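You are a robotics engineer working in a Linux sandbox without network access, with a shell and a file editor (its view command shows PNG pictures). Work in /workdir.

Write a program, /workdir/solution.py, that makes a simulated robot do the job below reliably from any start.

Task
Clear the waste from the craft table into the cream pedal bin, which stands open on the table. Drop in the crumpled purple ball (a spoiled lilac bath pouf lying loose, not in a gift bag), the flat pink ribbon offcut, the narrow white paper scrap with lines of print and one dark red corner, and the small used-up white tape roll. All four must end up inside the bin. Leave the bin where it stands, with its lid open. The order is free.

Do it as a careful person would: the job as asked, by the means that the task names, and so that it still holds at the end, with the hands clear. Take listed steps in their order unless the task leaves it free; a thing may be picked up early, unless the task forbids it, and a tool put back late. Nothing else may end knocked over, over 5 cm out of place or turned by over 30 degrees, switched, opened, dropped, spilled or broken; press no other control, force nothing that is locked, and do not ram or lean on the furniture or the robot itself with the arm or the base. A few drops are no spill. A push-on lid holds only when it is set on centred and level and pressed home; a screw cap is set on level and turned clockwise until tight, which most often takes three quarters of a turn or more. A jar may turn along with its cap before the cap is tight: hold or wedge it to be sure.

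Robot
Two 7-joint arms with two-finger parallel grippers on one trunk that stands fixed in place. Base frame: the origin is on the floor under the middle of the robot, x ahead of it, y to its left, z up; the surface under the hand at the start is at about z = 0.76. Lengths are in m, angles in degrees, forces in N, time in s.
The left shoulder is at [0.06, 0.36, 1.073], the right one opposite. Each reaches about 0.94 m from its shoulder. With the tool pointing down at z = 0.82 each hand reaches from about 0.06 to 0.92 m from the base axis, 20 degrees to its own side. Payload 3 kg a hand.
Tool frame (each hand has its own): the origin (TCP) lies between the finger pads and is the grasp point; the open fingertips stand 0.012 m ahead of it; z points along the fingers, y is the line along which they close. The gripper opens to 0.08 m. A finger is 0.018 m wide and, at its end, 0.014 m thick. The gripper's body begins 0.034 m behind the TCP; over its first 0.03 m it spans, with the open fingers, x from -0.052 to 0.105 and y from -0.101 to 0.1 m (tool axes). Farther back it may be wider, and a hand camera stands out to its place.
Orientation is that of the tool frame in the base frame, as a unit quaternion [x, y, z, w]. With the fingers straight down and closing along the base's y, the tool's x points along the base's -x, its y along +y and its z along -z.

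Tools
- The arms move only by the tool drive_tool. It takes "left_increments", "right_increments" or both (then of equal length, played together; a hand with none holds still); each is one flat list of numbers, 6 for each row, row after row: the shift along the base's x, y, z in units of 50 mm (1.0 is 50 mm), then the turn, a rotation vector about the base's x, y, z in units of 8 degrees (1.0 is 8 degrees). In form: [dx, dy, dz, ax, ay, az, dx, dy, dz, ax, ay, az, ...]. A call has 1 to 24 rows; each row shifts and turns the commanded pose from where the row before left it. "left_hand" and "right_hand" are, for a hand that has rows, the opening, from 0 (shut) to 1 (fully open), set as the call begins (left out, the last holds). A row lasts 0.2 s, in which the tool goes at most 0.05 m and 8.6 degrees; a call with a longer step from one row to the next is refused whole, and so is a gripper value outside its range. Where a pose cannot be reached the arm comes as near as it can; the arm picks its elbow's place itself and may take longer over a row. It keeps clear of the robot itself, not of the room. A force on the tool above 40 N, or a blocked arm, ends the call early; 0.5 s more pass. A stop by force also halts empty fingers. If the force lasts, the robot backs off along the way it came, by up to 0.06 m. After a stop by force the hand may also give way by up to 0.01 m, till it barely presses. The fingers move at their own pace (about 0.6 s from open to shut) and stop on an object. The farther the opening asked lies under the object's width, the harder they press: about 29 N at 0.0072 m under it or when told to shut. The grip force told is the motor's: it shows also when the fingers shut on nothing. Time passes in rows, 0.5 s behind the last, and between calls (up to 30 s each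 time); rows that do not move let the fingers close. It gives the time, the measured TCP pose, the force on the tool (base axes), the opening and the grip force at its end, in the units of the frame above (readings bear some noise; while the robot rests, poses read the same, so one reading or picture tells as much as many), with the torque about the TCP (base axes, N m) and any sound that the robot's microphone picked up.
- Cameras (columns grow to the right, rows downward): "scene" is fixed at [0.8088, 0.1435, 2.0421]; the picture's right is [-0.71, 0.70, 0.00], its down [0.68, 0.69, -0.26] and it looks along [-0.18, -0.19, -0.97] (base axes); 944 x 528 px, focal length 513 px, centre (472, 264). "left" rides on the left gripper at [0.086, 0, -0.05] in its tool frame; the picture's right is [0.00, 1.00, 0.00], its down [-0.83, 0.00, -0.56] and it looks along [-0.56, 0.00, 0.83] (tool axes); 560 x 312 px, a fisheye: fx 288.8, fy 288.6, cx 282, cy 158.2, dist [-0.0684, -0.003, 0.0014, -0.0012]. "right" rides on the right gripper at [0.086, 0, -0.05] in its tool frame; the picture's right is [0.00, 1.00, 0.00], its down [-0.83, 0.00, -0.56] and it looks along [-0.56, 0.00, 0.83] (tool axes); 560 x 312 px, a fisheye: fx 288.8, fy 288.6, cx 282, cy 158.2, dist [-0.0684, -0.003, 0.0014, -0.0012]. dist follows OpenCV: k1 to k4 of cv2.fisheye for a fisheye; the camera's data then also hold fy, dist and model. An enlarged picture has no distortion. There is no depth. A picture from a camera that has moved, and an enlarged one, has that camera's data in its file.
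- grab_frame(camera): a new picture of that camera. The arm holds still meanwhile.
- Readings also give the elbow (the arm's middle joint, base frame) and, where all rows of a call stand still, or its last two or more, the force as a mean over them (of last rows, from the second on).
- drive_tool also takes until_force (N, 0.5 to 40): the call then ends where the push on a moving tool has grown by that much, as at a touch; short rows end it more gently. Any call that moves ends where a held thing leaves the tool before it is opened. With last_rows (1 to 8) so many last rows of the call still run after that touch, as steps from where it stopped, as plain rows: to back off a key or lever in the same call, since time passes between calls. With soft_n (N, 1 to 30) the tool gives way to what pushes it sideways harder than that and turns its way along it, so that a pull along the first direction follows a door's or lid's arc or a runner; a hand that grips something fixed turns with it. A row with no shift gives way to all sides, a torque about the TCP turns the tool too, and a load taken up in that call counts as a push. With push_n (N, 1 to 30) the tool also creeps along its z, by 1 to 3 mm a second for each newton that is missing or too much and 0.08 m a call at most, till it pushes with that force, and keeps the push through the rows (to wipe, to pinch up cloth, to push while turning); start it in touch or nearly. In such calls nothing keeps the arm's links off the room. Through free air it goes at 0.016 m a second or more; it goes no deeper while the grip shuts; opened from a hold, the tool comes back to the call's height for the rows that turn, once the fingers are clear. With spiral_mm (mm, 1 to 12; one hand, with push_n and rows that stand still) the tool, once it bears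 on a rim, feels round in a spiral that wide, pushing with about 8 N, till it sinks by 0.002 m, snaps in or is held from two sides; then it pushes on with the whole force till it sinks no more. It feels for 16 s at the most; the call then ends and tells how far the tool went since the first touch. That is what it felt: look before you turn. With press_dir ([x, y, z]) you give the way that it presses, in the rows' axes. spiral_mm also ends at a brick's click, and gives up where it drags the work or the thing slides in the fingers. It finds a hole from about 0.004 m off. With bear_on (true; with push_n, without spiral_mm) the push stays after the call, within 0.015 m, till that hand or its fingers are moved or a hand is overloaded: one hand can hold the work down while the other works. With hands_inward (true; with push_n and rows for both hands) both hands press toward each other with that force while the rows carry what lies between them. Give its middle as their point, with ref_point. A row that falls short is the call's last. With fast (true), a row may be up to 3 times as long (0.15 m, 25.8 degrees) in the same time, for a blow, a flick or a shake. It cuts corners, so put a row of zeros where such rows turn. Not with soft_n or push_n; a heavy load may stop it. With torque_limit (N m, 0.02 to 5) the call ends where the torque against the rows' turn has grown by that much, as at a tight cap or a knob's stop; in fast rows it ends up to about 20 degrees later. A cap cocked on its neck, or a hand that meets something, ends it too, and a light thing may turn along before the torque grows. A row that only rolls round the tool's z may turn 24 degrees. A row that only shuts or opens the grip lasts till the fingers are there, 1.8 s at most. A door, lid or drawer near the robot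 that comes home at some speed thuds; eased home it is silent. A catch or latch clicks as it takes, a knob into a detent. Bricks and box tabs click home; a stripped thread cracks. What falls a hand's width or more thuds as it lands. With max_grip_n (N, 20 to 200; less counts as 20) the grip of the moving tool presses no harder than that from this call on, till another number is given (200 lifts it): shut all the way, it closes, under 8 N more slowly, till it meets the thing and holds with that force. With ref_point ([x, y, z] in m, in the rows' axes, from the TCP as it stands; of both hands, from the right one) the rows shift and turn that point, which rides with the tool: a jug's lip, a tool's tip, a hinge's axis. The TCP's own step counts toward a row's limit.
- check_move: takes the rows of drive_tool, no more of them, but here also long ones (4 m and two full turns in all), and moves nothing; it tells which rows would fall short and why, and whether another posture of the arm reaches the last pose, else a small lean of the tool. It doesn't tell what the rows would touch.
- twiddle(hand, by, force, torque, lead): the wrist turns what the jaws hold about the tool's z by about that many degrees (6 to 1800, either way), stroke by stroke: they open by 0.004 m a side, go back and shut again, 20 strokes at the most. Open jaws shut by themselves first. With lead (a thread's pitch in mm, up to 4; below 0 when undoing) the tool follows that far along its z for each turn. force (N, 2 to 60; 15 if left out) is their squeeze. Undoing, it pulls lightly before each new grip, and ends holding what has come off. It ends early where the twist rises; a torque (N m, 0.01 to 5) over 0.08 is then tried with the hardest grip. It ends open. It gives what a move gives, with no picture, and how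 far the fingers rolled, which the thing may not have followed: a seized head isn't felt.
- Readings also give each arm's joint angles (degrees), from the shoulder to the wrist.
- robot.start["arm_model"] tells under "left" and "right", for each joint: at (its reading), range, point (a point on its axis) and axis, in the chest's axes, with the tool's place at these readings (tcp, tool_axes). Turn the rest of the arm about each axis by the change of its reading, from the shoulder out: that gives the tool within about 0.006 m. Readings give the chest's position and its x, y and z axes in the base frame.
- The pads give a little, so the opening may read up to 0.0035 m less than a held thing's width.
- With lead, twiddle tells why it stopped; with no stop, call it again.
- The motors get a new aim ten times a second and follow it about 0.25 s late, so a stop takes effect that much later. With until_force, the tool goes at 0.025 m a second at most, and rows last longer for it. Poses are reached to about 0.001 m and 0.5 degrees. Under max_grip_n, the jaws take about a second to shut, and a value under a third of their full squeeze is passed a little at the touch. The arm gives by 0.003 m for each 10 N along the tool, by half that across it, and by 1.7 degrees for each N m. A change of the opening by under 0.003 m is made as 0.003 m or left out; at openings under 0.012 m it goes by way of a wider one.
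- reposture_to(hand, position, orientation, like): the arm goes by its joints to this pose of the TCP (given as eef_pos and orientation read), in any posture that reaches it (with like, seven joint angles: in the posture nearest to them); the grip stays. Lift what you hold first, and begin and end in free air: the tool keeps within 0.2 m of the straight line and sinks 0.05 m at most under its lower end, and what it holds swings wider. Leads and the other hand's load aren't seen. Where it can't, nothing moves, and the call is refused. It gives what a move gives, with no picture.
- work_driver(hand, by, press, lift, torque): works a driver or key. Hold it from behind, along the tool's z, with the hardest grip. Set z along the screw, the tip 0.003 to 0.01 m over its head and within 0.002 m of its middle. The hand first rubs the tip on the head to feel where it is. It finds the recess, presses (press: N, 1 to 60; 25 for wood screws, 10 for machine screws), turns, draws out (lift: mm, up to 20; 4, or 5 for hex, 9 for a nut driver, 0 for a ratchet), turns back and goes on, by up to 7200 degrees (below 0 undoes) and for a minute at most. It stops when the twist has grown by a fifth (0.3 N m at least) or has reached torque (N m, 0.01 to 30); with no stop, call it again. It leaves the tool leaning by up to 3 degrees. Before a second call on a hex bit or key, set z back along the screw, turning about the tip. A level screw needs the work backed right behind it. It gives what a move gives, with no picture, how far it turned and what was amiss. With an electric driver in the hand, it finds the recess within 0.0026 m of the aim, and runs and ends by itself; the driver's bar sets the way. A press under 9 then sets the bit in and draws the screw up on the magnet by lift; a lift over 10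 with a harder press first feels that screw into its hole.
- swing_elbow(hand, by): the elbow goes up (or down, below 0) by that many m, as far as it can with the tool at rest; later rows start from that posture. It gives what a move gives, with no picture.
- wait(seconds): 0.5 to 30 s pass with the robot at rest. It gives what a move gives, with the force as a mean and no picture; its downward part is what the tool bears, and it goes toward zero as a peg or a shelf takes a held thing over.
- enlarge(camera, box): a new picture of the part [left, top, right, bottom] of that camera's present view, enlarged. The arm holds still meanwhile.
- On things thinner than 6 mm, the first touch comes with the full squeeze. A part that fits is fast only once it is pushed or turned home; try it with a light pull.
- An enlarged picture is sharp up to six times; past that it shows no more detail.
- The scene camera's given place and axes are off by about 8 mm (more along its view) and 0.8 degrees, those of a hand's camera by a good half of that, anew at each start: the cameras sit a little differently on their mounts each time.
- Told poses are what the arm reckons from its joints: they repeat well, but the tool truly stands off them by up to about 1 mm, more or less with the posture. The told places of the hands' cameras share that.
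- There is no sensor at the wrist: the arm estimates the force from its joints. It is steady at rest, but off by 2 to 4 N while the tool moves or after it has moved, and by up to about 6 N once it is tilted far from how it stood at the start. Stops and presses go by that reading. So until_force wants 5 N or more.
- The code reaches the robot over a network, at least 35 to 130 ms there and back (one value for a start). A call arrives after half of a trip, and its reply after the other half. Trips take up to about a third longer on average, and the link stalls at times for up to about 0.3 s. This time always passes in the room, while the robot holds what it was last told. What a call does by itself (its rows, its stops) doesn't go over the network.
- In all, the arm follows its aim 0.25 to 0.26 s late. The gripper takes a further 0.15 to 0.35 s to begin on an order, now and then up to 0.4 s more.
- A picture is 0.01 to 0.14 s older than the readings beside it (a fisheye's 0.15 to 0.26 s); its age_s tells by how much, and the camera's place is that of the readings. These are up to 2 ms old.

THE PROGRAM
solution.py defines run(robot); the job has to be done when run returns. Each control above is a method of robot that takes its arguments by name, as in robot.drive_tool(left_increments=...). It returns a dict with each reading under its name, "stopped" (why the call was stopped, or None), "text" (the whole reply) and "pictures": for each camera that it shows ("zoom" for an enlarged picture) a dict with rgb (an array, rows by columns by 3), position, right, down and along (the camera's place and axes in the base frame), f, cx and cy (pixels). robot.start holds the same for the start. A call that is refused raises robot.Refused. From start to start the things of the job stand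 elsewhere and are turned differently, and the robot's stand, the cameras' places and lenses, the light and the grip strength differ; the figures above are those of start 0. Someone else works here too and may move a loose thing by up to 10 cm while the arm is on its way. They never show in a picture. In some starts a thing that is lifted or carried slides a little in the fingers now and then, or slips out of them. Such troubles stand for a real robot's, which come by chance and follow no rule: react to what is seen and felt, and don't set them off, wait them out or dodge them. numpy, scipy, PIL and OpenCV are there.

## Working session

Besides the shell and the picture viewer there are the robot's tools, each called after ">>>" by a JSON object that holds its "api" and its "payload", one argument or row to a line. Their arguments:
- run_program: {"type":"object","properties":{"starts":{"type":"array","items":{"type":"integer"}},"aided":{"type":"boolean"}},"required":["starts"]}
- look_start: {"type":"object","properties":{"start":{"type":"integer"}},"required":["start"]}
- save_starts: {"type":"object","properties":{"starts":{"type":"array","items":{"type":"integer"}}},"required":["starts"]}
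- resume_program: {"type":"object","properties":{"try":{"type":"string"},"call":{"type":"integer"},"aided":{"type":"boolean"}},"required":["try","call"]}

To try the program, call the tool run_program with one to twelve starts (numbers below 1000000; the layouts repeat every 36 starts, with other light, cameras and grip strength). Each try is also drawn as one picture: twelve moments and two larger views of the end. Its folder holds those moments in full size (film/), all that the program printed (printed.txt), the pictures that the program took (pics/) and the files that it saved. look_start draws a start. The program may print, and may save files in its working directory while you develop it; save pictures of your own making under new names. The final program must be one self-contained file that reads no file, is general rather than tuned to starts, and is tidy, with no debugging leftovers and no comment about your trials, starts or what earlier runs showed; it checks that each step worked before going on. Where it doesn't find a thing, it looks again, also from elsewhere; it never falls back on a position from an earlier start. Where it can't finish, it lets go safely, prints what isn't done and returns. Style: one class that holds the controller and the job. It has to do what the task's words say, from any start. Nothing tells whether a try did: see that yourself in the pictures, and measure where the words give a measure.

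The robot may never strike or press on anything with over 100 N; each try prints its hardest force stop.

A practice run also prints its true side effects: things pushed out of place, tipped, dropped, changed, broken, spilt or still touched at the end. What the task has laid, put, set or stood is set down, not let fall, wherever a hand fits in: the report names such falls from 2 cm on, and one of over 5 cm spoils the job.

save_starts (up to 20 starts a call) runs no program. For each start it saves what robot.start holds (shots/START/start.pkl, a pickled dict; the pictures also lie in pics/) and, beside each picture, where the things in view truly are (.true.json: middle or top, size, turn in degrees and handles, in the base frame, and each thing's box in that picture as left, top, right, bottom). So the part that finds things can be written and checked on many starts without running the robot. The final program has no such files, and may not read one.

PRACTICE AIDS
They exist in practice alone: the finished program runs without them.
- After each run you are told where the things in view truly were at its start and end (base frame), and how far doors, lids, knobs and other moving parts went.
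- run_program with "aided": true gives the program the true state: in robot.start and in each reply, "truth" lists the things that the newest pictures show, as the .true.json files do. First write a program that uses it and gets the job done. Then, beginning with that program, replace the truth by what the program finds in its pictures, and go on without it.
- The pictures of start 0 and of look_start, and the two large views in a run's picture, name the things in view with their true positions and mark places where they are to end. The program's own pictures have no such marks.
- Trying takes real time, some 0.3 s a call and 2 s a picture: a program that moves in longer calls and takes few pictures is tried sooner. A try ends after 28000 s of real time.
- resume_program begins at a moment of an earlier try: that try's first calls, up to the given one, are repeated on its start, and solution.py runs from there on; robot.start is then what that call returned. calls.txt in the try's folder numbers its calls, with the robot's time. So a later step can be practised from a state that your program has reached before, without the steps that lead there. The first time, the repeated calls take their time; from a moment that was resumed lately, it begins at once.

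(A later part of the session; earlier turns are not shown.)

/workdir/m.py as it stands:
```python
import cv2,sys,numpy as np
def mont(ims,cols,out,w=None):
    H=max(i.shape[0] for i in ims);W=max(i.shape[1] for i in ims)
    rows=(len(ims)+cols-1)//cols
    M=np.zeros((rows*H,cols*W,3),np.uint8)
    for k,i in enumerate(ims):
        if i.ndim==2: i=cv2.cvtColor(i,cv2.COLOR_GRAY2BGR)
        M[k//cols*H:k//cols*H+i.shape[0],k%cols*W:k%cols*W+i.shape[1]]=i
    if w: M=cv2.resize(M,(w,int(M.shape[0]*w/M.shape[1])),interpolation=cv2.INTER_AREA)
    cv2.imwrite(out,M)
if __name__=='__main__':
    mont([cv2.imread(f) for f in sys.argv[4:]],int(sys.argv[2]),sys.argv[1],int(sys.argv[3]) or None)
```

```bash
cd /workdir; ls; wc -l src/*.py dev_*.py; cat src/00_head.py src/05_const.py src/10_kin.py src/20_cam.py
```

```text
base.py
collect.py
core0.py
dev_aid.py
dev_log.py
ev.sh
hand.py
kin0.py
log.txt
m.py
mont.py
pics
probe.py
runs
shots
solution.py
src
start0
t.py
t2.py
t3.py
t4.py
tab.py
util.py
v
    8 src/00_head.py
   35 src/05_const.py
  141 src/10_kin.py
   76 src/20_cam.py
  120 src/30_bin.py
   59 src/40_table.py
    8 src/50_things.py
  118 src/70_plan.py
  132 src/75_move.py
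   91 src/80_job.py
   14 dev_aid.py
   48 dev_log.py
  850 total
"""Clears four pieces of waste from a craft table into the open pedal bin."""
from types import SimpleNamespace

import cv2
import numpy as np
from scipy import ndimage, optimize
from scipy.spatial.transform import Rotation

TABLE_Z = 0.76
BIN_RADIUS, RIM_Z = 0.125, 1.107
LID_RADIUS, LID_OFFSET, LID_Z, LID_LEAN = 0.14, 0.148, 1.23, np.radians(4)
LID_PROFILE = ((-0.015, 0.124), (-0.003, 0.124), (0.011, 0.095), (0.025, 0.04))   # depth, radius

CLUTTER_HEIGHT = 0.35       # what isn't seen to be lower is taken to be as tall as the bin
FLAT = 0.02                 # what is no taller than this is not in the way
MAP_LOW, MAP_HIGH, MAP_CELL = (0.1, -1.15), (1.1, 1.15), 0.0075

SAFE_Z = 1.41               # a tool at this height passes over the open lid
PARK = np.array([-80.0, -30, 0, 80, 0, 130, 0])
SURVEY = [np.array([turn, 5.0, 0, 50, 0, 135, turn]) for turn in (-45, -5, 35)]
HOVER, LAST_LOOK = 0.085, 0.04      # how far back along the fingers the close looks are taken
FINGERTIPS = np.array([0, 0, 0.012])

# How far a planned pose may stray from the ideal one: the offset that costs 1, and its limit.
# The columns: forward, along the closing line, up (m), then turn, lean and roll (degrees).
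LOOK_LEEWAY = ((0.05, 0.05, 0.08, 999, 10, 10), (0.1, 0.1, 0.2, 90, 40, 35))
DROP_LEEWAY = ((0.02, 0.02, 0.04, 999, 25, 20), (0.04, 0.04, 0.16, 90, 50, 30))

# `yaw` turns the hand against the thing's length; the fingers close from `opening` to `grip`.
THINGS = {
    "ribbon": SimpleNamespace(
        size=(0.085, 0.045, 0.006), yaw=0, opening=0.08, grip=0,
        leeway=((0.005, 0.005, 1, 60, 15, 1), (0.012, 0.008, 0, 90, 38, 0))),
    "pouf": SimpleNamespace(
        size=(0.096, 0.07, 0.024), yaw=0, opening=0.08, grip=0.061,
        leeway=((1, 1, 1, 3, 8, 1), (0, 0, 0, 8, 38, 0))),
    "paper": SimpleNamespace(
        size=(0.11, 0.04, 0.001), yaw=90, opening=0.056, grip=0,
        leeway=((0.005, 0.01, 1, 8, 15, 1), (0.007, 0.016, 0, 12, 30, 0))),
    "tape": SimpleNamespace(
        size=(0.043, 0.043, 0.019), yaw=0, opening=0.08, grip=0.035,
        leeway=((1, 1, 1, 999, 10, 1), (0, 0, 0, 90, 35, 0))),
}
# ---------------------------------------------------------------- arm model
# The right arm in modified DH form; the left arm is its mirror image in y.
HANDS = ("right", "left")
MIRROR = {"right": np.array([1.0, 1, 1]), "left": np.array([1.0, -1, 1])}
SHOULDER = np.array([0.06, -0.36, 1.073])
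LINK_A = [0, 0, 0, 0.0825, -0.0825, 0, 0.088]
LINK_D = [0, 0, 0.316, 0, 0.384, 0, 0]
LINK_TWIST = np.radians([0, -90, 90, 90, -90, 90, 90])
WRIST_TO_TCP = 0.207
JOINT_SIGN = np.array([1, 1, 1, -1, 1, -1, 1])
JOINT_ZERO = np.array([0, 0, 0, 0, 0, 180, 0])
JOINT_LOW = np.array([-150.0, -90, -150, 31, -150, -20, -199])
JOINT_HIGH = np.array([150.0, 90, 150, 160, 150, 168, 109])
JOINT_LEVER = np.array([0.6, 0.6, 0.4, 0.45, 0.2, 0.25, 0.12]) * np.pi / 180   # m per degree
CAMERA_PLACE = np.array([0.086, 0, -0.05])
CAMERA_AXES = np.array([[0, -0.827, -0.5623], [1, 0, 0], [0, -0.5623, 0.827]])

# Spheres that cover an arm: link (7 is the tool), x, y, z, radius.
SPHERES = np.array(
    [(1, 0, 0, 0.03, 0.06), (1, 0, 0, 0.08, 0.06), (1, 0, -0.07, 0.03, 0.06),
     (1, 0, -0.12, 0, 0.06), (1, 0, -0.17, 0, 0.06), (2, 0, 0, -0.1, 0.06),
     (2, 0.02, 0.02, -0.055, 0.06), (2, 0.08, 0.06, 0, 0.055), (2, 0.08, 0.02, 0, 0.055),
     (3, 0, 0, 0.02, 0.055), (3, 0, 0, 0.06, 0.055), (3, -0.045, 0.04, 0.03, 0.058),
     (3, -0.08, 0.095, 0, 0.06), (3, -0.08, 0.06, 0, 0.055), (4, 0, 0, -0.22, 0.06),
     (4, 0, 0.03, -0.18, 0.052), (4, 0, 0.068, -0.14, 0.04), (4, 0, 0.082, -0.1, 0.038),
     (4, 0, 0.088, -0.06, 0.04), (4, 0, 0.05, 0, 0.055), (4, 0, 0.08, 0, 0.052),
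     (5, 0, 0, 0.005, 0.055), (5, 0.045, 0.02, 0, 0.052), (5, 0.088, 0.04, 0, 0.048),
     (5, 0.088, -0.01, 0, 0.048), (7, 0, 0, -0.165, 0.047), (7, 0, 0, -0.13, 0.047),
     (7, -0.035, -0.035, -0.125, 0.03), (7, -0.056, -0.056, -0.122, 0.024),
     (7, 0.005, 0.085, -0.112, 0.026), (7, 0.09, 0, -0.064, 0.025), (7, 0.055, 0, -0.07, 0.016)]
    + [(7, 0, y, -0.088, 0.031) for y in np.linspace(-0.072, 0.072, 5)]
    + [(7, 0, y, -0.058, 0.025) for y in np.linspace(-0.078, 0.078, 7)]
    + [(7, 0, y, -0.046, 0.015) for y in (-0.088, 0.088)]
    + [(7, -0.042, y, z, 0.013) for y in (-0.008, 0.008) for z in (-0.054, -0.074)]
    + [(7, 0, y, -0.022, 0.014) for y in (-0.052, 0, 0.052)]
    + [(7, 0, y, 0.002, 0.012) for y in (-0.046, 0, 0.046)]
    + [(7, 0, 0, 0.012, 0.05)])
RADII = SPHERES[:, 4]
FOREARM = 14
FINGERS = slice(-7, -1)
LOAD = -1


def link_frames(joints):
    """Axes (n, 8, 3, 3) and origins (n, 8, 3) of the right arm's links and tool."""
    q = np.radians(np.atleast_2d(joints) * JOINT_SIGN + JOINT_ZERO)
    axes, origins = np.empty((len(q), 8, 3, 3)), np.empty((len(q), 8, 3))
    x, y, z = (np.tile(e, (len(q), 1)) for e in np.eye(3))
    p = np.tile(SHOULDER, (len(q), 1))
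    for i in range(7):
        c, s = np.cos(LINK_TWIST[i]), np.sin(LINK_TWIST[i])
        y, z = c * y + s * z, c * z - s * y
        p = p + LINK_A[i] * x + LINK_D[i] * z
        c, s = np.cos(q[:, i, None]), np.sin(q[:, i, None])
        x, y = c * x + s * y, c * y - s * x
        axes[:, i], origins[:, i] = np.stack([x, y, z], 2), p
    axes[:, 7], origins[:, 7] = np.stack([-x, -y, z], 2), p + WRIST_TO_TCP * z
    return axes, origins


def tool_pose(hand, joints):
    axes, origins = link_frames(joints)
    mirror = MIRROR[hand]
    return origins[:, 7] * mirror, axes[:, 7] * mirror[:, None] * mirror


def sphere_centres(hand, joints):
    axes, origins = link_frames(joints)
    parts = [origins[:, k, None] + SPHERES[SPHERES[:, 0] == k, 1:4] @ axes[:, k].transpose(0, 2, 1)
             for k in (1, 2, 3, 4, 5, 7)]
    return np.concatenate(parts, 1) * MIRROR[hand]


def solve_joints(hand, positions, tool_axes, seeds, steps=30):
    """Damped least squares for many tool poses at once: the joints, and which got there."""
    mirror = MIRROR[hand]
    positions, tool_axes = positions * mirror, tool_axes * mirror[:, None] * mirror
    joints = np.clip(seeds, JOINT_LOW, JOINT_HIGH)
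    for step in range(steps + 1):
        axes, origins = link_frames(joints)
        turn = tool_axes @ axes[:, 7].transpose(0, 2, 1)
        sine = (turn - turn.transpose(0, 2, 1))[:, [2, 0, 1], [1, 2, 0]] / 2
        size = np.linalg.norm(sine, axis=1) + 1e-12
        angle = np.arctan2(size, (np.trace(turn, axis1=1, axis2=2) - 1) / 2)
        error = np.hstack([positions - origins[:, 7], 0.25 * sine * (angle / size)[:, None]])
        if step == steps:
            return joints, np.linalg.norm(error, axis=1) < 0.001
        pivots = axes[:, :7, :, 2] * JOINT_SIGN[:, None]
        jacobian = np.concatenate([np.cross(pivots, origins[:, 7:] - origins[:, :7]),
                                   0.25 * pivots], 2)
        jacobian[(joints <= JOINT_LOW) | (joints >= JOINT_HIGH)] *= 0.3
        normal = jacobian.transpose(0, 2, 1) @ jacobian + 2e-4 * np.eye(6)
        change = np.degrees(jacobian @ np.linalg.solve(normal, error[..., None]))[..., 0]
        change /= np.maximum(1, np.abs(change).max(1, keepdims=True) / 25)
        joints = np.clip(joints + change, JOINT_LOW, JOINT_HIGH)


def posture_seeds(hand, positions, tool_axes, swings):
    """First guesses for solve_joints, with the elbow swung sideways by `swings` degrees."""
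    mirror = MIRROR[hand]
    wrist = (positions - WRIST_TO_TCP * tool_axes[:, :, 2]) * mirror - SHOULDER
    heading = np.degrees(np.arctan2(wrist[:, 1], wrist[:, 0]))
    yaw = np.degrees(np.arctan2(-tool_axes[:, 0, 1] * mirror[1], tool_axes[:, 1, 1]))
    seeds = np.tile([0.0, 30, 0, 85, 0, 70, 0], (len(positions), 1))
    seeds[:, 0] = heading + swings
    seeds[:, 2] = -1.3 * swings
    seeds[:, 4] = 0.6 * swings
    seeds[:, 6] = (heading - yaw + 225) % 360 - 225
    return seeds


def downward_axes(yaw, lean, roll):
    """Tool axes with the fingers down and the camera looking toward `yaw`.

    `lean` swings the fingers that way about their closing line, `roll` swings them sideways.
    """
    turn = Rotation.from_euler("ZYX", np.stack([yaw, -lean, roll], -1), degrees=True)
    return turn.as_matrix() @ np.diag([-1.0, 1, -1])


def joint_travel(a, b):
    return np.linalg.norm((a - b) * JOINT_LEVER, axis=-1)



def slab(*excess):
    """Distance from a solid, given how far the points lie outside each of its faces."""
    return (np.sqrt(sum(np.maximum(e, 0) ** 2 for e in excess))
            + np.minimum(np.maximum.reduce(excess), 0))


def trunk_distance(hand, points):
    """Distance of points from the trunk with its shoulders and from the other, parked arm."""
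    x, y, z = np.moveaxis(points * MIRROR[hand], -1, 0)
    return np.minimum(slab(x - 0.15, -0.46 - y, z - 1.16), slab(x - 0.15, -0.1 - y))


def posture_cost(joints):
    """Grows near the joints' limits, for a stretched elbow and for a twisted upper arm."""
    margin = np.minimum(joints - JOINT_LOW, JOINT_HIGH - joints)
    return ((np.maximum(20 - margin, 0) / 10) ** 2).sum(1) + (joints[:, 2] / 60) ** 2
# ------------------------------------------------------------------ cameras
def camera_axes(picture):
    return np.array([picture["right"], picture["down"], picture["along"]], float)


def project(picture, points):
    """Columns and rows at which base-frame points show; far outside if they lie behind."""
    local = (points - picture["position"]) @ camera_axes(picture).T
    x, y, z = local[..., 0], local[..., 1], local[..., 2]
    if picture.get("model") == "fisheye":
        radius = np.hypot(x, y) + 1e-9
        angle = np.arctan2(radius, z)
        scale = angle * np.polyval([*picture["dist"][::-1], 1], angle ** 2) / radius
    else:
        scale = 1 / np.maximum(z, 1e-6)
    column = picture["cx"] + picture["f"] * x * scale
    row = picture["cy"] + picture.get("fy", picture["f"]) * y * scale
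    return (np.where(z > 0.01, column, -1e4).astype(np.float32),
            np.where(z > 0.01, row, -1e4).astype(np.float32))


def pixel_rays(picture, columns, rows):
    """Unit rays in the base frame through the given pixels."""
    x = (np.asarray(columns) - picture["cx"]) / picture["f"]
    y = (np.asarray(rows) - picture["cy"]) / picture.get("fy", picture["f"])
    z = np.ones_like(x)
    if picture.get("model") == "fisheye":
        angle = bent = np.hypot(x, y) + 1e-9
        for _ in range(6):
            angle = bent / np.polyval([*picture["dist"][::-1], 1], angle ** 2)
        z = bent / np.tan(angle)
    rays = np.stack([x, y, z], -1) @ camera_axes(picture)
    return rays / np.linalg.norm(rays, axis=-1, keepdims=True)


def meet_level(picture, rays, height):
    """Where rays from the camera meet the level plane at `height`."""
    reach = (height - picture["position"][2]) / np.minimum(rays[..., 2:], -1e-3)
    return picture["position"] + rays * reach


def sample(picture, image, points, smooth=True):
    """Values of `image` where a 2-D array of points shows in the picture; 0 outside it."""
    mode = cv2.INTER_LINEAR if smooth else cv2.INTER_NEAREST
    return cv2.remap(image, *project(picture, points), mode)


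def blur(image, sigma):
    return cv2.GaussianBlur(image.astype(np.float32), (0, 0), sigma)


def grow(mask, radius):
    """The mask widened by `radius` pixels, or narrowed if that is negative."""
    disc = cv2.getStructuringElement(cv2.MORPH_ELLIPSE, (2 * abs(radius) + 1,) * 2)
    return (cv2.dilate if radius > 0 else cv2.erode)(mask.astype(np.uint8), disc) > 0


def tones(rgb):
    """Log brightness, redness and blueness: shade changes mostly the first."""
    red, green, blue = np.moveaxis(np.log(rgb.astype(np.float32) + 8), -1, 0)
    return np.dstack([(red + green + blue) / 3, red - green, blue - green])


def level_grid(low, high, cell, height):
    """Points of a level grid; the first index runs along x, the second along y."""
    x, y = np.meshgrid(np.arange(low[0], high[0], cell), np.arange(low[1], high[1], cell),
                       indexing="ij")
    return np.dstack([x, y, np.full_like(x, height)])


def plan_view(picture, grid):
    """The picture as it lies on a level grid, and which cells it covers."""
    inside = np.zeros(picture["rgb"].shape[:2], np.uint8)
    inside[2:-2, 2:-2] = 1
    return sample(picture, picture["rgb"], grid), sample(picture, inside, grid, False) > 0
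```

```bash
cd /workdir; cat src/30_bin.py src/40_table.py src/50_things.py
```

```text
# ---------------------------------------------------------------------- bin
def find_rim(picture, low, high):
    """Score and middle of the best dark mouth within a thin bright ring, at the rim's height."""
    cell = 0.003
    grid = level_grid(np.subtract(low, 0.14), np.add(high, 0.14), cell, RIM_Z)
    rgb, covered = plan_view(picture, grid)
    light = tones(blur(rgb, 0.5))[..., 0]
    table = np.percentile(tones(picture["rgb"][::4, ::4])[..., 0], 80)
    radius = np.hypot(*np.mgrid[-46:47, -46:47]) * cell

    def ring_mean(image, inner, outer):
        ring = ((radius >= inner) & (radius < outer)).astype(np.float32)
        return cv2.filter2D((image * covered).astype(np.float32), -1, ring / ring.sum(),
                            borderType=cv2.BORDER_CONSTANT)

    dark = np.clip((table - light - 0.7) / 0.7, 0, 1)
    line = np.clip((light - blur(light, 2.0)) / 0.25, -1, 1)
    score = (ring_mean(line, 0.118, 0.1225) - ring_mean(line, 0.110, 0.115)) / 2
    score *= np.minimum(ring_mean(dark, 0, 0.1), ring_mean(dark, 0.1, 0.113))
    score = blur(score, 0.6)
    best = np.unravel_index(score.argmax(), score.shape)
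    return float(score[best]), grid[best][:2]


def lid_axes(azimuth):
    """The open lid's outward normal and its sideways and upward directions."""
    out = np.array([np.cos(azimuth), np.sin(azimuth), 0])
    up = np.array([0, 0, 1.0])
    lean_c, lean_s = np.cos(LID_LEAN), np.sin(LID_LEAN)
    return np.array([lean_c * out - lean_s * up, np.cross(up, out), lean_s * out + lean_c * up])


def lid_middle(centre, azimuth):
    return np.array([centre[0] + LID_OFFSET * np.cos(azimuth),
                     centre[1] + LID_OFFSET * np.sin(azimuth), LID_Z])


def lid_outline(picture, centre, azimuth, margin=0.0):
    """The outline of the open lid in the picture, as an array of pixel positions."""
    turn = np.radians(np.arange(0, 360, 10))
    depth, radius = np.array(LID_PROFILE).T[..., None]
    depth, radius = depth + np.sign(depth) * margin / 2, radius + margin
    shell = np.dstack([depth + 0 * turn, radius * np.cos(turn), radius * np.sin(turn)]).reshape(-1, 3)
    pixels = project(picture, lid_middle(centre, azimuth) + shell @ lid_axes(azimuth))
    return cv2.convexHull(np.stack(pixels, 1))[:, 0]


def lid_scores(picture, centre):
    """For each degree of azimuth, how well the open lid fits: a plain bright shape with a dark handle on top."""
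    image = tones(blur(picture["rgb"], 1.0)) * np.float32([1, 3, 3])
    light = image[..., 0]
    dark = np.clip((np.percentile(light, 80) - light - 0.6) / 0.4, 0, 1).astype(np.float32)
    handle = np.array([(-0.013, across, 0.141) for across in np.linspace(-0.03, 0.03, 9)])
    pixel = picture["f"] / (picture["position"][2] - LID_Z)

    def read(values, places):
        return cv2.remap(values, places[None].astype(np.float32), None, cv2.INTER_LINEAR,
                         borderMode=cv2.BORDER_REPLICATE)[0]

    scores = []
    for azimuth in np.radians(np.arange(360)):
        outline = lid_outline(picture, centre, azimuth)
        outline = np.vstack([outline, outline[:1]])
        run = np.r_[0, np.cumsum(np.linalg.norm(np.diff(outline, axis=0), axis=1))]
        along = np.linspace(0, run[-1], 80, endpoint=False)
        edge = np.stack([np.interp(along, run, outline[:, k]) for k in (0, 1)], 1)
        normal = (np.roll(edge, -1, 0) - np.roll(edge, 1, 0))[:, ::-1] * [1, -1]
        normal *= 0.006 * pixel / np.linalg.norm(normal, axis=1, keepdims=True)
        step = np.linalg.norm(read(image, edge + normal) - read(image, edge - normal), axis=1)
        contrast = np.clip(step / 0.15, 0, 1) * (1 - read(dark, edge - normal))
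        grip = np.stack(project(picture, lid_middle(centre, azimuth) + handle @ lid_axes(azimuth)), 1)
        scores.append(contrast.mean() + 0.3 * read(dark, grip).mean())
    radii, turn = np.meshgrid(np.arange(0.111, 0.129, 0.001), np.radians(np.arange(360)))
    ring = np.dstack([centre[0] + radii * np.cos(turn), centre[1] + radii * np.sin(turn),
                      np.full_like(radii, RIM_Z)])
    across = sample(picture, tones(picture["rgb"])[..., 0], ring)
    ridge = np.minimum(across[:, 3:-3] - across[:, :-6], across[:, 3:-3] - across[:, 6:]).max(1)
    hinge = 1 - ndimage.uniform_filter1d(np.clip(ridge / 0.2, 0, 1), 31, mode="wrap")
    scores = ndimage.gaussian_filter1d(np.array(scores) + 0.4 * hinge, 1.5, mode="wrap")
    return scores



def bin_mask(picture, centre, azimuth):
    """The pixels that the bin and its lid may cover."""
    turn = np.radians(np.arange(0, 360, 10))
    body = np.array([(centre[0] + 0.135 * np.cos(a), centre[1] + 0.135 * np.sin(a), z)
                     for a in turn for z in (TABLE_Z, RIM_Z + 0.01)])
    mask = np.zeros(picture["rgb"].shape[:2], np.uint8)
    for outline in (np.stack(project(picture, body), 1), lid_outline(picture, centre, azimuth, 0.02)):
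        cv2.fillConvexPoly(mask, cv2.convexHull(outline.astype(np.int32)), 1)
    return mask > 0


def bin_distance(points, centre, azimuth):
    """Distance of points from the bin's wall, its pedal and its open lid."""
    x, y, z = points[..., 0] - centre[0], points[..., 1] - centre[1], points[..., 2]
    body = slab(np.abs(np.hypot(x, y) - BIN_RADIUS + 0.006) - 0.006, z - RIM_Z)
    out = x * np.cos(azimuth) + y * np.sin(azimuth)
    across = y * np.cos(azimuth) - x * np.sin(azimuth)
    pedal = slab(np.abs(out + 0.14) - 0.035, np.abs(across) - 0.045, z - TABLE_Z - 0.055)
    local = (points - lid_middle(centre, azimuth)) @ lid_axes(azimuth).T
    lid = slab(np.abs(local[..., 0] - 0.004) - 0.021,
               np.hypot(local[..., 1], local[..., 2]) - LID_RADIUS)
    return np.minimum(np.minimum(body, pedal), lid)


def locate_bin(scene, views):
    """The bin's middle and its lid's azimuth, from the scene picture and the hands' pictures."""
    score, rough = find_rim(scene, (0.2, -0.8), (0.9, 0.8))
    if score < 0.1:
        return None
    scores, centres, weights = 2 * lid_scores(scene, rough), [rough], [0.1]
    for view in views:
        score, centre = find_rim(view, rough - 0.04, rough + 0.04)
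        if score > 0.1 and np.linalg.norm(centre - rough) < 0.05:
            scores += lid_scores(view, centre)
            centres.append(centre)
            weights.append(score / np.linalg.norm(view["position"] - np.r_[centre, RIM_Z]) ** 4)
    return np.average(centres, axis=0, weights=weights), np.radians(scores.argmax())

# -------------------------------------------------------------------- table
def smooth_regions(picture, hidden):
    """Labels of the picture's regions that hold no sharp edge."""
    image = tones(picture["rgb"])
    fine, coarse = blur(image, 1.3), blur(image, 4.0)
    slopes = [cv2.Sobel(part, -1, dx, 1 - dx) / 8
              for part in (fine, fine - coarse) for dx in (0, 1)]
    edge = np.minimum(np.hypot(*slopes[:2]), 1.5 * np.hypot(*slopes[2:]))
    bright = fine[..., 0] > np.percentile(fine[..., 0], 60)
    grain = np.median(edge[bright], axis=0)
    limit = np.maximum(3.5 * grain, [0.008, 0.004, 0.004])
    smooth = grow((edge < limit).all(2) & (picture["rgb"].min(2) < 250) & ~hidden, -2)
    return cv2.connectedComponents(smooth.astype(np.uint8), connectivity=4)[1]


def bare_table(picture, hidden, expected):
    """Pixels of bare table: wide smooth regions with the tone of the `expected` pixels."""
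    expected = expected & ~hidden
    if expected.mean() < 0.03:
        return np.zeros_like(hidden)
    labels = smooth_regions(picture, hidden)
    image = tones(blur(picture["rgb"], 2.0))
    alike = (np.abs(image - np.median(image[expected], axis=0)) < [0.2, 0.05, 0.05]).all(2)
    pixel = (picture["position"][2] - TABLE_Z) / picture["f"]
    area = np.bincount(labels[alike], minlength=labels.max() + 1) * pixel ** 2
    return grow((area[labels] > 0.045) & (labels > 0), 4)


def table_points(picture):
    """Where each pixel's ray meets the level of the table."""
    rows, columns = np.indices(picture["rgb"].shape[:2])
    return meet_level(picture, pixel_rays(picture, columns, rows), TABLE_Z)


def column_heights(picture, bare):
    """How tall a thing standing on each cell of the map could be without hiding bare table."""
    heights = np.zeros(MAP.shape[:2], np.float32)
    rising = np.ones(MAP.shape[:2], bool)
    for height in np.arange(0, CLUTTER_HEIGHT, MAP_CELL):
        rising &= sample(picture, bare.astype(np.uint8), MAP + [0, 0, height], False) == 0
        heights[rising] = height + MAP_CELL
    return heights


def clutter_field(heights):
    """Distance from the clutter, on a stack of map grids that starts at the table."""
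    levels = np.arange(0, CLUTTER_HEIGHT + 0.15, MAP_CELL)
    solid = heights[..., None] > np.maximum(levels, FLAT)
    return ((ndimage.distance_transform_edt(~solid) - 0.5) * MAP_CELL).astype(np.float32)


def field_values(field, points):
    cells = (points - MAP[0, 0]) / MAP_CELL
    return ndimage.map_coordinates(field, np.moveaxis(cells, -1, 0)[:field.ndim],
                                   order=1, mode="nearest")


MAP = level_grid(MAP_LOW, MAP_HIGH, MAP_CELL, TABLE_Z)

# ------------------------------------------------------------------- things
def footprint(points, place, margin):
    """Which points lie over a thing, to within `margin`."""
    turn = np.radians(place.angle)
    x, y = points[..., 0] - place.centre[0], points[..., 1] - place.centre[1]
    return ((np.abs(x * np.cos(turn) + y * np.sin(turn)) < place.length / 2 + margin)
            & (np.abs(y * np.cos(turn) - x * np.sin(turn)) < place.width / 2 + margin))
```

```bash
cd /workdir; cat src/70_plan.py src/75_move.py
```

```text
# ---------------------------------------------------------------------- job
class TableClearer:
    """Drives the two arms, one at a time, and does the job."""

    def __init__(self, robot):
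        self.robot = robot
        self.readings = robot.start
        self.random = np.random.default_rng(1)
        self.heights = np.full(MAP.shape[:2], CLUTTER_HEIGHT, np.float32)
        self.field = self.table_front = self.bin = self.scene = self.scene_bare = None
        self.places = {}

    # ---- planning
    def update_field(self, without=None):
        """Turns the height map into distances, leaving out the bin and the thing to be picked."""
        if without:
            self.heights[footprint(MAP, without, 0.012)] = 0
        heights = self.heights.copy()
        heights[MAP[..., 0] < self.table_front + 0.015] = 0
        heights[bin_distance(MAP + [0, 0, 0.01], *self.bin) < 0.035] = 0
        heights[np.linalg.norm(MAP[..., :2] - self.bin[0], axis=2) < BIN_RADIUS] = 0
        self.field = clutter_field(heights)

    def clearance(self, hand, joints, loaded=False):
        """The least free distance round the arm, for each row of joints."""
        centres = sphere_centres(hand, joints)
        room = np.minimum(bin_distance(centres, *self.bin) - 0.008, field_values(self.field, centres))
        room[:, :FINGERS.start] = np.minimum(room, centres[..., 2] - TABLE_Z + 0.01)[:, :FINGERS.start]
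        room[:, FOREARM:] = np.minimum(room, trunk_distance(hand, centres))[:, FOREARM:]
        return (room - RADII)[:, :None if loaded else LOAD].min(1)

    def plan_pose(self, hands, target, yaw, leeway, anchor=FINGERTIPS, lean=0.0, penalty=None,
                  loaded=False, hover=0.0):
        """The cheapest clear posture that brings the tool's point `anchor` to `target`, or None."""
        scale, limit = np.array(leeway, float)
        frame = Rotation.from_euler("z", yaw, degrees=True).as_matrix()
        best = None
        for hand in hands:
            offsets = self.random.uniform(-1, 1, (1200, 6)) * limit
            offsets[:, :3] *= self.random.random((1200, 1))
            flips, seeds = self.random.choice([0, 180], 1200), None
            for spread in (0.3, 0.2, 0.1, 0.05, 0.02, 0):
                axes = downward_axes(yaw + flips + offsets[:, 3], lean + offsets[:, 4], offsets[:, 5])
                positions = target + offsets[:, :3] @ frame.T - axes @ anchor
                if seeds is None:
                    seeds = posture_seeds(hand, positions, axes, self.random.uniform(-45, 45, 1200))
                joints, reached = solve_joints(hand, positions, axes, seeds, 20)
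                above, reached_above = solve_joints(hand, positions - hover * axes[..., 2], axes,
                                                    joints, 8 if hover else 0)
                room = self.clearance(hand, joints, loaded)
                if hover:
                    room = np.minimum(room, self.clearance(hand, above))
                cost = (((offsets / scale) ** 2).sum(1) + (np.maximum(0.035 - room, 0) / 0.008) ** 2
                        + posture_cost(joints) + joint_travel(above, self.joints(hand))
                        + 1000 * ~(reached & reached_above))
                if penalty:
                    cost += penalty(positions, axes)
                order = np.argsort(cost)
                parents = order[:20][np.arange(300) % 20]
                if spread:
                    noise = spread * self.random.normal(size=(300, 13)) * (np.arange(300) >= 20)[:, None]
                    offsets = np.clip(offsets[parents] + noise[:, :6] * limit, -limit, limit)
                    flips, seeds = flips[parents], joints[parents] + 50 * noise[:, 6:]
            k = order[0]
            if cost[k] < (best.cost if best else 1000) and room[k] > 0.002:
                best = SimpleNamespace(hand=hand, position=positions[k], axes=axes[k],
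                                       joints=above[k], cost=cost[k], room=room[k], offsets=offsets[k])
        return best

    def route_costs(self, hand, routes, loaded, samples):
        """Cost and least clearance of routes that run straight from joints to joints."""
        share = ((np.arange(samples) + self.random.random()) / samples)[:, None]
        joints = (routes[:, :-1, None] + share * np.diff(routes, axis=1)[:, :, None]).reshape(-1, 7)
        positions, axes = tool_pose(hand, joints)
        height = positions[:, 2] - TABLE_Z
        room = self.clearance(hand, joints, loaded)
        ends = routes[0, [0, -1]]
        for end, cramped in zip(ends, 0.02 - self.clearance(hand, ends, loaded)):
            room += np.maximum(cramped - 0.15 * joint_travel(joints, end), 0)
        room = np.minimum(room, height - 0.035)
        rate = 1 + (np.maximum(0.06 - room, 0) / 0.015) ** 3
        if loaded:      # what slips out should not fall far, and land on open table
            beside_bin = np.linalg.norm(positions[:, :2] - self.bin[0], axis=1) > 0.08
            ground = np.minimum(field_values(self.field[..., 8], positions),
                                positions[:, 0] - self.table_front)
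            rate += beside_bin * 10 * height * (2 - np.clip(ground / 0.15, 0, 1))
            rate += 10 * np.maximum(axes[:, 2, 2] + 0.8, 0)
        else:
            rate += 20 * np.maximum(0.22 - height, 0)
        shape = (len(routes), -1, samples)
        lengths = joint_travel(routes[:, 1:], routes[:, :-1]) + 0.08
        return (rate.reshape(shape).mean(2) * lengths).sum(1), room.reshape(shape).min((1, 2))

    def plan_route(self, hand, start, goal, loaded=False):
        """Joint waypoints that lead clear of everything to `goal`, or None."""
        best, best_cost = None, np.inf
        for stops, count in ((0, 8), (1, 200), (2, 200), (2, 800), (3, 800)):
            if best is not None and count > 200:
                break
            share = np.sort(self.random.uniform(-0.3, 1.3, (count, stops)).clip(0, 1))
            vias = start + share[..., None] * (goal - start)
            if stops:
                positions, axes = tool_pose(hand, vias.reshape(-1, 7))
                positions[:, :2] += self.random.normal(0, 0.07, (len(positions), 2))
                positions[:, 2] = self.random.uniform(np.minimum(positions[:, 2], 1.2), 1.55)
                vias = solve_joints(hand, positions, axes, vias.reshape(-1, 7), 6)[0].reshape(vias.shape)
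            for spread in np.geomspace(12, 1, 10 if stops else 1):
                ends = np.ones((len(vias), 1, 1))
                routes = np.concatenate([start * ends, vias, goal * ends], 1)
                order = np.argsort(self.route_costs(hand, routes, loaded, 14)[0])
                vias = vias[order[np.arange(64) % 8]]
                vias[8:] += spread * self.random.normal(size=vias[8:].shape)
                vias = np.clip(vias, JOINT_LOW + 5, JOINT_HIGH - 5)
            cost, room = self.route_costs(hand, routes[order[:1]], loaded, 80)
            if room[0] > 0.015 and cost[0] < best_cost:
                best, best_cost = routes[order[0], 1:], cost[0]
        return best

    # ---- moving
    def joints(self, hand):
        return np.array(self.readings[hand + "_joint angles"], float)

    def pose(self, hand):
        return (np.array(self.readings[hand + "_eef_pos"], float),
                Rotation.from_quat(self.readings[hand + "_orientation"]).as_matrix())

    def gap(self, hand):
        return self.readings[hand + "_finger_gap"]

    def drive(self, hand, position=None, axes=None, step=0.02, rows=1, opening=None, **options):
        """Moves the tool straight to a pose, or holds it still. Tells why it stopped, if it did."""
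        here, here_axes = self.pose(hand)
        shift = np.zeros(3) if position is None else position - here
        turn = np.zeros(3) if axes is None else Rotation.from_matrix(axes @ here_axes.T).as_rotvec(True)
        rows = int(np.ceil(max(rows, np.linalg.norm(shift) / step, np.linalg.norm(turn) / 6)))
        row = (np.r_[shift / 0.05, turn / 8] / rows).tolist()
        if opening is not None:
            options[hand + "_hand"] = opening / 0.08
        for done in range(0, rows, 24):
            options[hand + "_increments"] = row * min(24, rows - done)
            self.readings = self.robot.drive_tool(**options)
            if self.readings["stopped"]:
                break
        return self.readings["stopped"]

    def reposture(self, hand, joints):
        """Moves the arm by its joints, in parts if need be. Tells why it stopped, if it did."""
        positions, axes = tool_pose(hand, joints)
        try:
            self.readings = self.robot.reposture_to(
                hand=hand, position=positions[0].tolist(), like=joints.tolist(),
                orientation=Rotation.from_matrix(axes[0]).as_quat().tolist())
        except self.robot.Refused:
            start = self.joints(hand)
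            if joint_travel(start, joints) < 0.15:
                return self.drive(hand, positions[0], axes[0])
            return self.reposture(hand, (start + joints) / 2) or self.reposture(hand, joints)
        return self.readings["stopped"]

    def follow(self, hand, route):
        """Goes along a route, if there is one. Tells whether the arm got to its end."""
        return route is not None and not any(self.reposture(hand, joints) for joints in route)

    def travel(self, hand, goal):
        """Takes the empty hand to a posture by a clear route. Tells whether it got there."""
        if goal is not PARK and not self.travel(HANDS[hand == "right"], PARK):
            return False
        if joint_travel(self.joints(hand), goal) < (0.1 if goal is PARK else 0.003):
            return True
        return self.follow(hand, self.plan_route(hand, self.joints(hand), goal))

    # ---- looking
    def picture(self, camera, box=None):
        if box is None:
            return self.robot.grab_frame(camera=camera)["pictures"][camera]
        return self.robot.enlarge(camera=camera, box=[int(v) for v in box])["pictures"]["zoom"]

    def carve(self, picture):
        """Lowers the height map wherever a hand's picture shows bare table."""
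        expected = sample(self.scene, self.scene_bare, table_points(picture), False) > 0
        bare = bare_table(picture, bin_mask(picture, *self.bin), expected)
        self.heights = np.minimum(self.heights, column_heights(picture, bare))

    def survey(self):
        """Looks over the table from above the lid: finds the bin and maps what stands in the way."""
        for hand in HANDS:
            position = self.pose(hand)[0]
            self.drive(hand, np.r_[position[:2], max(position[2], SAFE_Z)], step=0.04, opening=0.08)
        for hand in HANDS:
            self.reposture(hand, PARK)
        self.scene = self.picture("scene")
        wide, close = [], []
        for hand in HANDS:
            for joints in SURVEY:
                self.reposture(hand, joints)
                wide.append(self.picture(hand))
                close += [self.picture(hand, (left, 10, left + 280, 290)) for left in (30, 250)]
            self.reposture(hand, PARK)
        self.bin = locate_bin(self.scene, wide)
        if self.bin is None:
            return False
        points, light = table_points(self.scene), tones(self.scene["rgb"])[..., 0]
        expected = ((np.linalg.norm(points[..., :2] - self.bin[0], axis=2) < 0.6)
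                    & (light > np.percentile(light, 60)))
        self.scene_bare = bare_table(self.scene, bin_mask(self.scene, *self.bin), expected).astype(np.uint8)
        for picture in close:
            self.carve(picture)
        bare = self.heights == 0
        self.table_front = np.percentile(MAP[bare.argmax(0), 0, 0][bare.any(0)], 35)
        self.update_field()
        self.search(THINGS, close)
        return True

    def scene_tiles(self):
        """Enlarged pictures that together show all of the table that the arms can reach."""
        height, width = self.scene["rgb"].shape[:2]
        points = table_points(self.scene)
        wanted = ((points[..., 0] > self.table_front) & (grow(self.scene_bare, 15))
                  & (np.hypot(points[..., 0] - SHOULDER[0], np.abs(points[..., 1]) + SHOULDER[1]) < 0.95))
        for top in np.linspace(0, 0.6 * height, 3).astype(int):
            for left in np.linspace(0, 0.6 * width, 3).astype(int):
                right, bottom = left + int(0.4 * width), top + int(0.4 * height)
                if wanted[top:bottom, left:right].mean() > 0.03:
                    yield self.picture("scene", (left, top, right, bottom))

    def search(self, names, pictures=()):
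        """Looks for things all over the table and notes the places of those it finds."""
        for hand in HANDS:
            self.travel(hand, PARK)
        pictures = [*pictures, *self.scene_tiles()]
        for name in names:
            finds = [place for place in (self.find(name, picture) for picture in pictures) if place]
            self.places[name] = max(finds, key=lambda place: place.score, default=None)

    def look_down(self, name):
        """Looks at a thing from above with a hand's camera, and maps what stands round it."""
        target = np.r_[self.places[name].centre, TABLE_Z]

        def hidden(positions, axes):
            sight = np.linspace(target + [0, 0, 0.05], positions + axes @ CAMERA_PLACE, 12)
            return (np.maximum(0.08 - bin_distance(sight, *self.bin).min(0), 0) / 0.03) ** 2

        view = self.plan_pose(HANDS, target, 0, LOOK_LEEWAY, CAMERA_PLACE + 0.55 * CAMERA_AXES[:, 2],
                              lean=-34, penalty=hidden)
        if not view or not self.travel(view.hand, view.joints):
            return None
        picture = self.picture(view.hand, (142, 16, 422, 296))
        self.carve(picture)
        return self.find(name, picture)
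```

```bash
cd /workdir; cat src/80_job.py dev_log.py dev_aid.py ev.sh util.py
```

```text
    # ---- the job
    def plan_grasp(self, name, place, hands):
        thing = THINGS[name]
        self.update_field(place)
        return self.plan_pose(hands, np.r_[place.centre, TABLE_Z + 0.002], place.angle + thing.yaw,
                              thing.leeway, hover=HOVER)

    def plan_carry(self, hand, start):
        """The route from a posture to where the hand lets go over the bin, or None."""
        spot = self.plan_pose([hand], np.r_[self.bin[0], RIM_Z + 0.01], 0, DROP_LEEWAY, loaded=True)
        return spot and self.plan_route(hand, start, spot.joints, loaded=True)

    def approach(self, name):
        """Brings an open hand just over a thing, following it if it is moved. Gives the grasp."""
        place = self.look_down(name) or self.places[name]
        grasp = self.plan_grasp(name, place, HANDS)
        for _ in range(5):
            if not grasp or not self.travel(grasp.hand, grasp.joints):
                return None
            hand, seen = grasp.hand, self.find(name, self.picture(grasp.hand))
            if not seen:
                return None
            moved = np.linalg.norm(seen.centre - place.centre) > 0.02
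            place = self.places[name] = seen
            grasp = self.plan_grasp(name, place, HANDS if moved else [hand])
            if moved or not grasp or joint_travel(grasp.joints, self.joints(hand)) > 0.12:
                continue
            grasp.carry = self.plan_carry(hand, grasp.joints)
            if grasp.carry is None:
                return None
            along = grasp.axes[:, 2]
            self.drive(hand, grasp.position - HOVER * along, grasp.axes, opening=THINGS[name].opening)
            stopped = self.drive(hand, grasp.position - LAST_LOOK * along, grasp.axes, step=0.012)
            seen = not stopped and self.find(name, self.picture(hand))
            if seen and np.linalg.norm(seen.centre - place.centre) < 0.008:
                return grasp
            self.drive(hand, grasp.position - HOVER * along, opening=0.08)
        return None

    def holds(self, name, hand):
        return self.gap(hand) > THINGS[name].grip * 1.02 + 0.0004

    def pick(self, name, grasp):
        """Lowers the fingertips to the table, grips and lifts. Tells whether the thing came up."""
        thing, hand, along = THINGS[name], grasp.hand, grasp.axes[:, 2]
        for force in (5, 8):
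            self.drive(hand, grasp.position + 0.008 * along, grasp.axes, step=0.003, until_force=force)
            landed = self.pose(hand)[0][2] < grasp.position[2] + 0.005
            if landed:
                break
        if landed and thing.grip:
            self.drive(hand, self.pose(hand)[0] + [0, 0, 0.0005], rows=5, opening=thing.grip)
        elif landed:
            self.drive(hand, rows=3, push_n=5, press_dir=[0, 0, -1])
            self.drive(hand, rows=8, opening=0, push_n=5, press_dir=[0, 0, -1])
        self.drive(hand, grasp.position - HOVER * along)
        if landed and self.holds(name, hand):
            return True
        self.drive(hand, rows=4, opening=0.08)
        return False

    def drop(self, name, grasp):
        """Carries the thing over the bin and lets it go. Tells whether it did."""
        hand = grasp.hand
        there = self.follow(hand, grasp.carry)
        held = self.holds(name, hand)
        before = self.picture(hand)
        self.drive(hand, rows=6, opening=0.08)
        after = self.picture(hand)
        return there and held

    def run(self):
        if not self.survey():
            print("Not done: the bin was not found.")
            return
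        left = list(THINGS)
        for _ in range(3):
            for name in list(left):
                grasp = self.places[name] and self.approach(name)
                if grasp and self.pick(name, grasp) and self.drop(name, grasp):
                    left.remove(name)
            if not left:
                break
            self.search(left)
        self.search(THINGS)
        print("Not done:", left)


def run(robot):
    TableClearer(robot).run()

# ======================= development only
import time as _time
np.set_printoptions(precision=3,suppress=True,linewidth=200)
_LOG=open('log.txt','w')
def L(*a): print(*a,file=_LOG,flush=True)
NAMES={'ribbon':'ribbon offcut','pouf':'packed bath pouf','paper':'paper scrap','tape':'tape roll'}
META=[]
class Spy:
    def __init__(s,r):
        s.r=r; s.start=r.start; s.Refused=r.Refused; s.truth={}; s.job=None; s.n=0; s.note(r.start)
    def note(s,r):
        for t in r.get('truth') or []: s.truth[t['name']]=t
    def __getattr__(s,k):
        f=getattr(s.r,k)
        def g(**a):
            s.n+=1
            try: r=f(**a)
            except s.Refused as e:
                L(s.n,k,'REFUSED',e); raise
            s.note(r)
            if k in('drive_tool','reposture_to','swing_elbow'):
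                h=a.get('hand') or ('left' if 'left_increments' in a else 'right'); q=np.array(r[h+'_joint angles'])
                ex={x:y for x,y in a.items() if x in('until_force','push_n','left_hand','right_hand')}
                room=s.job.clearance(h,q[None])[0] if s.job.field is not None else 9
                snd=[l for l in r['text'].split('\n') if 'heard' in l]
                L(s.n,k[:5],h[0],'t%.1f'%r['t'],np.array(r[h+'_eef_pos']),'q',np.round(q).astype(int),'dq',np.round(q-a['like']).astype(int) if 'like' in a else '','F',np.round(r[h+'_contact_force'],1),'gap',r[h+'_finger_gap'],'room %.3f'%room,ex or '',r['stopped'] or '',snd or '')
            else:
                import sys
                fr=sys._getframe(2); who=fr.f_code.co_name if fr.f_code.co_name[0]!='<' else fr.f_back.f_code.co_name
                L(s.n,k,a,who)
                if r.get('pictures'): META.append(dict(who=who,name=fr.f_locals.get('name'),camera=a['camera'],zoom=k=='enlarge',truth=r.get('truth'),tool={h:[s.job.readings[h+'_eef_pos'],s.job.readings[h+'_orientation'],s.job.readings[h+'_finger_gap']] for h in HANDS}))
            return r
        return g
def _wrap(name,fmt):
    f=getattr(TableClearer,name)
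    def g(self,*a,**k):
        r=f(self,*a,**k); L('>>',name,fmt(self,a,r)); return r
    setattr(TableClearer,name,g)
_wrap('plan_pose',lambda s,a,r: r and (r.hand,'cost %.1f room %.3f'%(r.cost,r.room),r.offsets,r.position,np.round(r.joints)))
_wrap('plan_route',lambda s,a,r: r is not None and (len(r),s.route_costs(a[0],np.vstack([a[1],r])[None],False,60)))
_wrap('pick',lambda s,a,r:(a[0],r)); _wrap('drop',lambda s,a,r:(a[0],r)); _wrap('approach',lambda s,a,r:(a[0],bool(r)))
_wrap('survey',lambda s,a,r:(s.bin and (s.bin[0],np.degrees(s.bin[1])),s.table_front,s.places))
def run(robot):
    spy=Spy(robot); J=TableClearer(spy); spy.job=J
    try: J.run()
    finally:
        np.save('heights.npy',J.heights); import json; json.dump(META,open('meta.json','w')); L('cpu',_time.process_time())
def true_place(name,t):
    k=THINGS[name]
    if name=='paper':
        c=np.array(t['own_corners']); d=c[0]-c[1]; a=np.degrees(np.arctan2(d[1],d[0]))
    elif name=='ribbon':
        c=np.array(t['corners'])[:,:2]; w,v=np.linalg.eigh(np.cov(c.T)); a=np.degrees(np.arctan2(v[1,1],v[0,1]))
    elif name=='pouf': a=t['yaw']+90
    else: a=0
    return SimpleNamespace(centre=np.array(t['centre'][:2]),angle=a,length=k.size[0],width=k.size[1],score=1)
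def _find(self,name,picture):
    t=self.robot.truth.get(NAMES[name])
    if not t or np.linalg.norm(t['centre'][:2]-self.bin[0])<0.12: return None
    return true_place(name,t)
TableClearer.find=_find
#!/bin/bash
# short event summary of runs
for d in "$@"; do echo -n "$(basename $d): "; awk '/^>> (approach|pick|drop)/{ if ($0 ~ /False/) printf "%s%s FAIL; ",$2,$3 } /REFUSED/{printf "refused@%s; ",$1} /left the tool/{printf "SLIP@%s %s %s %s %s; ",$1,$5,$6,$7,$8} /plan_pose None/{printf "nopose; "} /plan_route False/{printf "noroute; "} /room/{for(i=1;i<=NF;i++) if($i=="room" && $1!=">>" && $(i+1)<0.012) printf "room%s@%s; ",$(i+1),$1} /^cpu/{printf "cpu %d",$2}' $d/log.txt; echo; done
import json,glob,cv2,pickle,numpy as np,os,re
from m import mont
def loadpic(f):
    c=json.load(open(f[:-3]+'json'))
    c={k:(np.array(v) if isinstance(v,list) else v) for k,v in c.items()}
    c['rgb']=cv2.imread(f)[...,::-1].copy(); c['file']=f
    return c
def runpics(d): return [loadpic(f) for f in sorted(glob.glob(d+'/pics/*.png'))]
def truth(s):
    T={}
    for c in ['scene','left','right']:
        for t in json.load(open(f'shots/{s%36}/pics/000_{c}.true.json'))['things']: T.setdefault(t['name'],t)
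    return T
def start(s): return pickle.load(open(f'shots/{s}/start.pkl','rb'))
def lib():
    g={}
    exec(compile(''.join(open(f).read() for f in sorted(glob.glob('src/*.py'))),'lib','exec'),g)
    return g
def tagged(d):
    P=runpics(d)[3:]; M=json.load(open(d+'/meta.json')); assert len(P)==len(M),(d,len(P),len(M))
    for p,m in zip(P,M): p.update(m)
    return P
```

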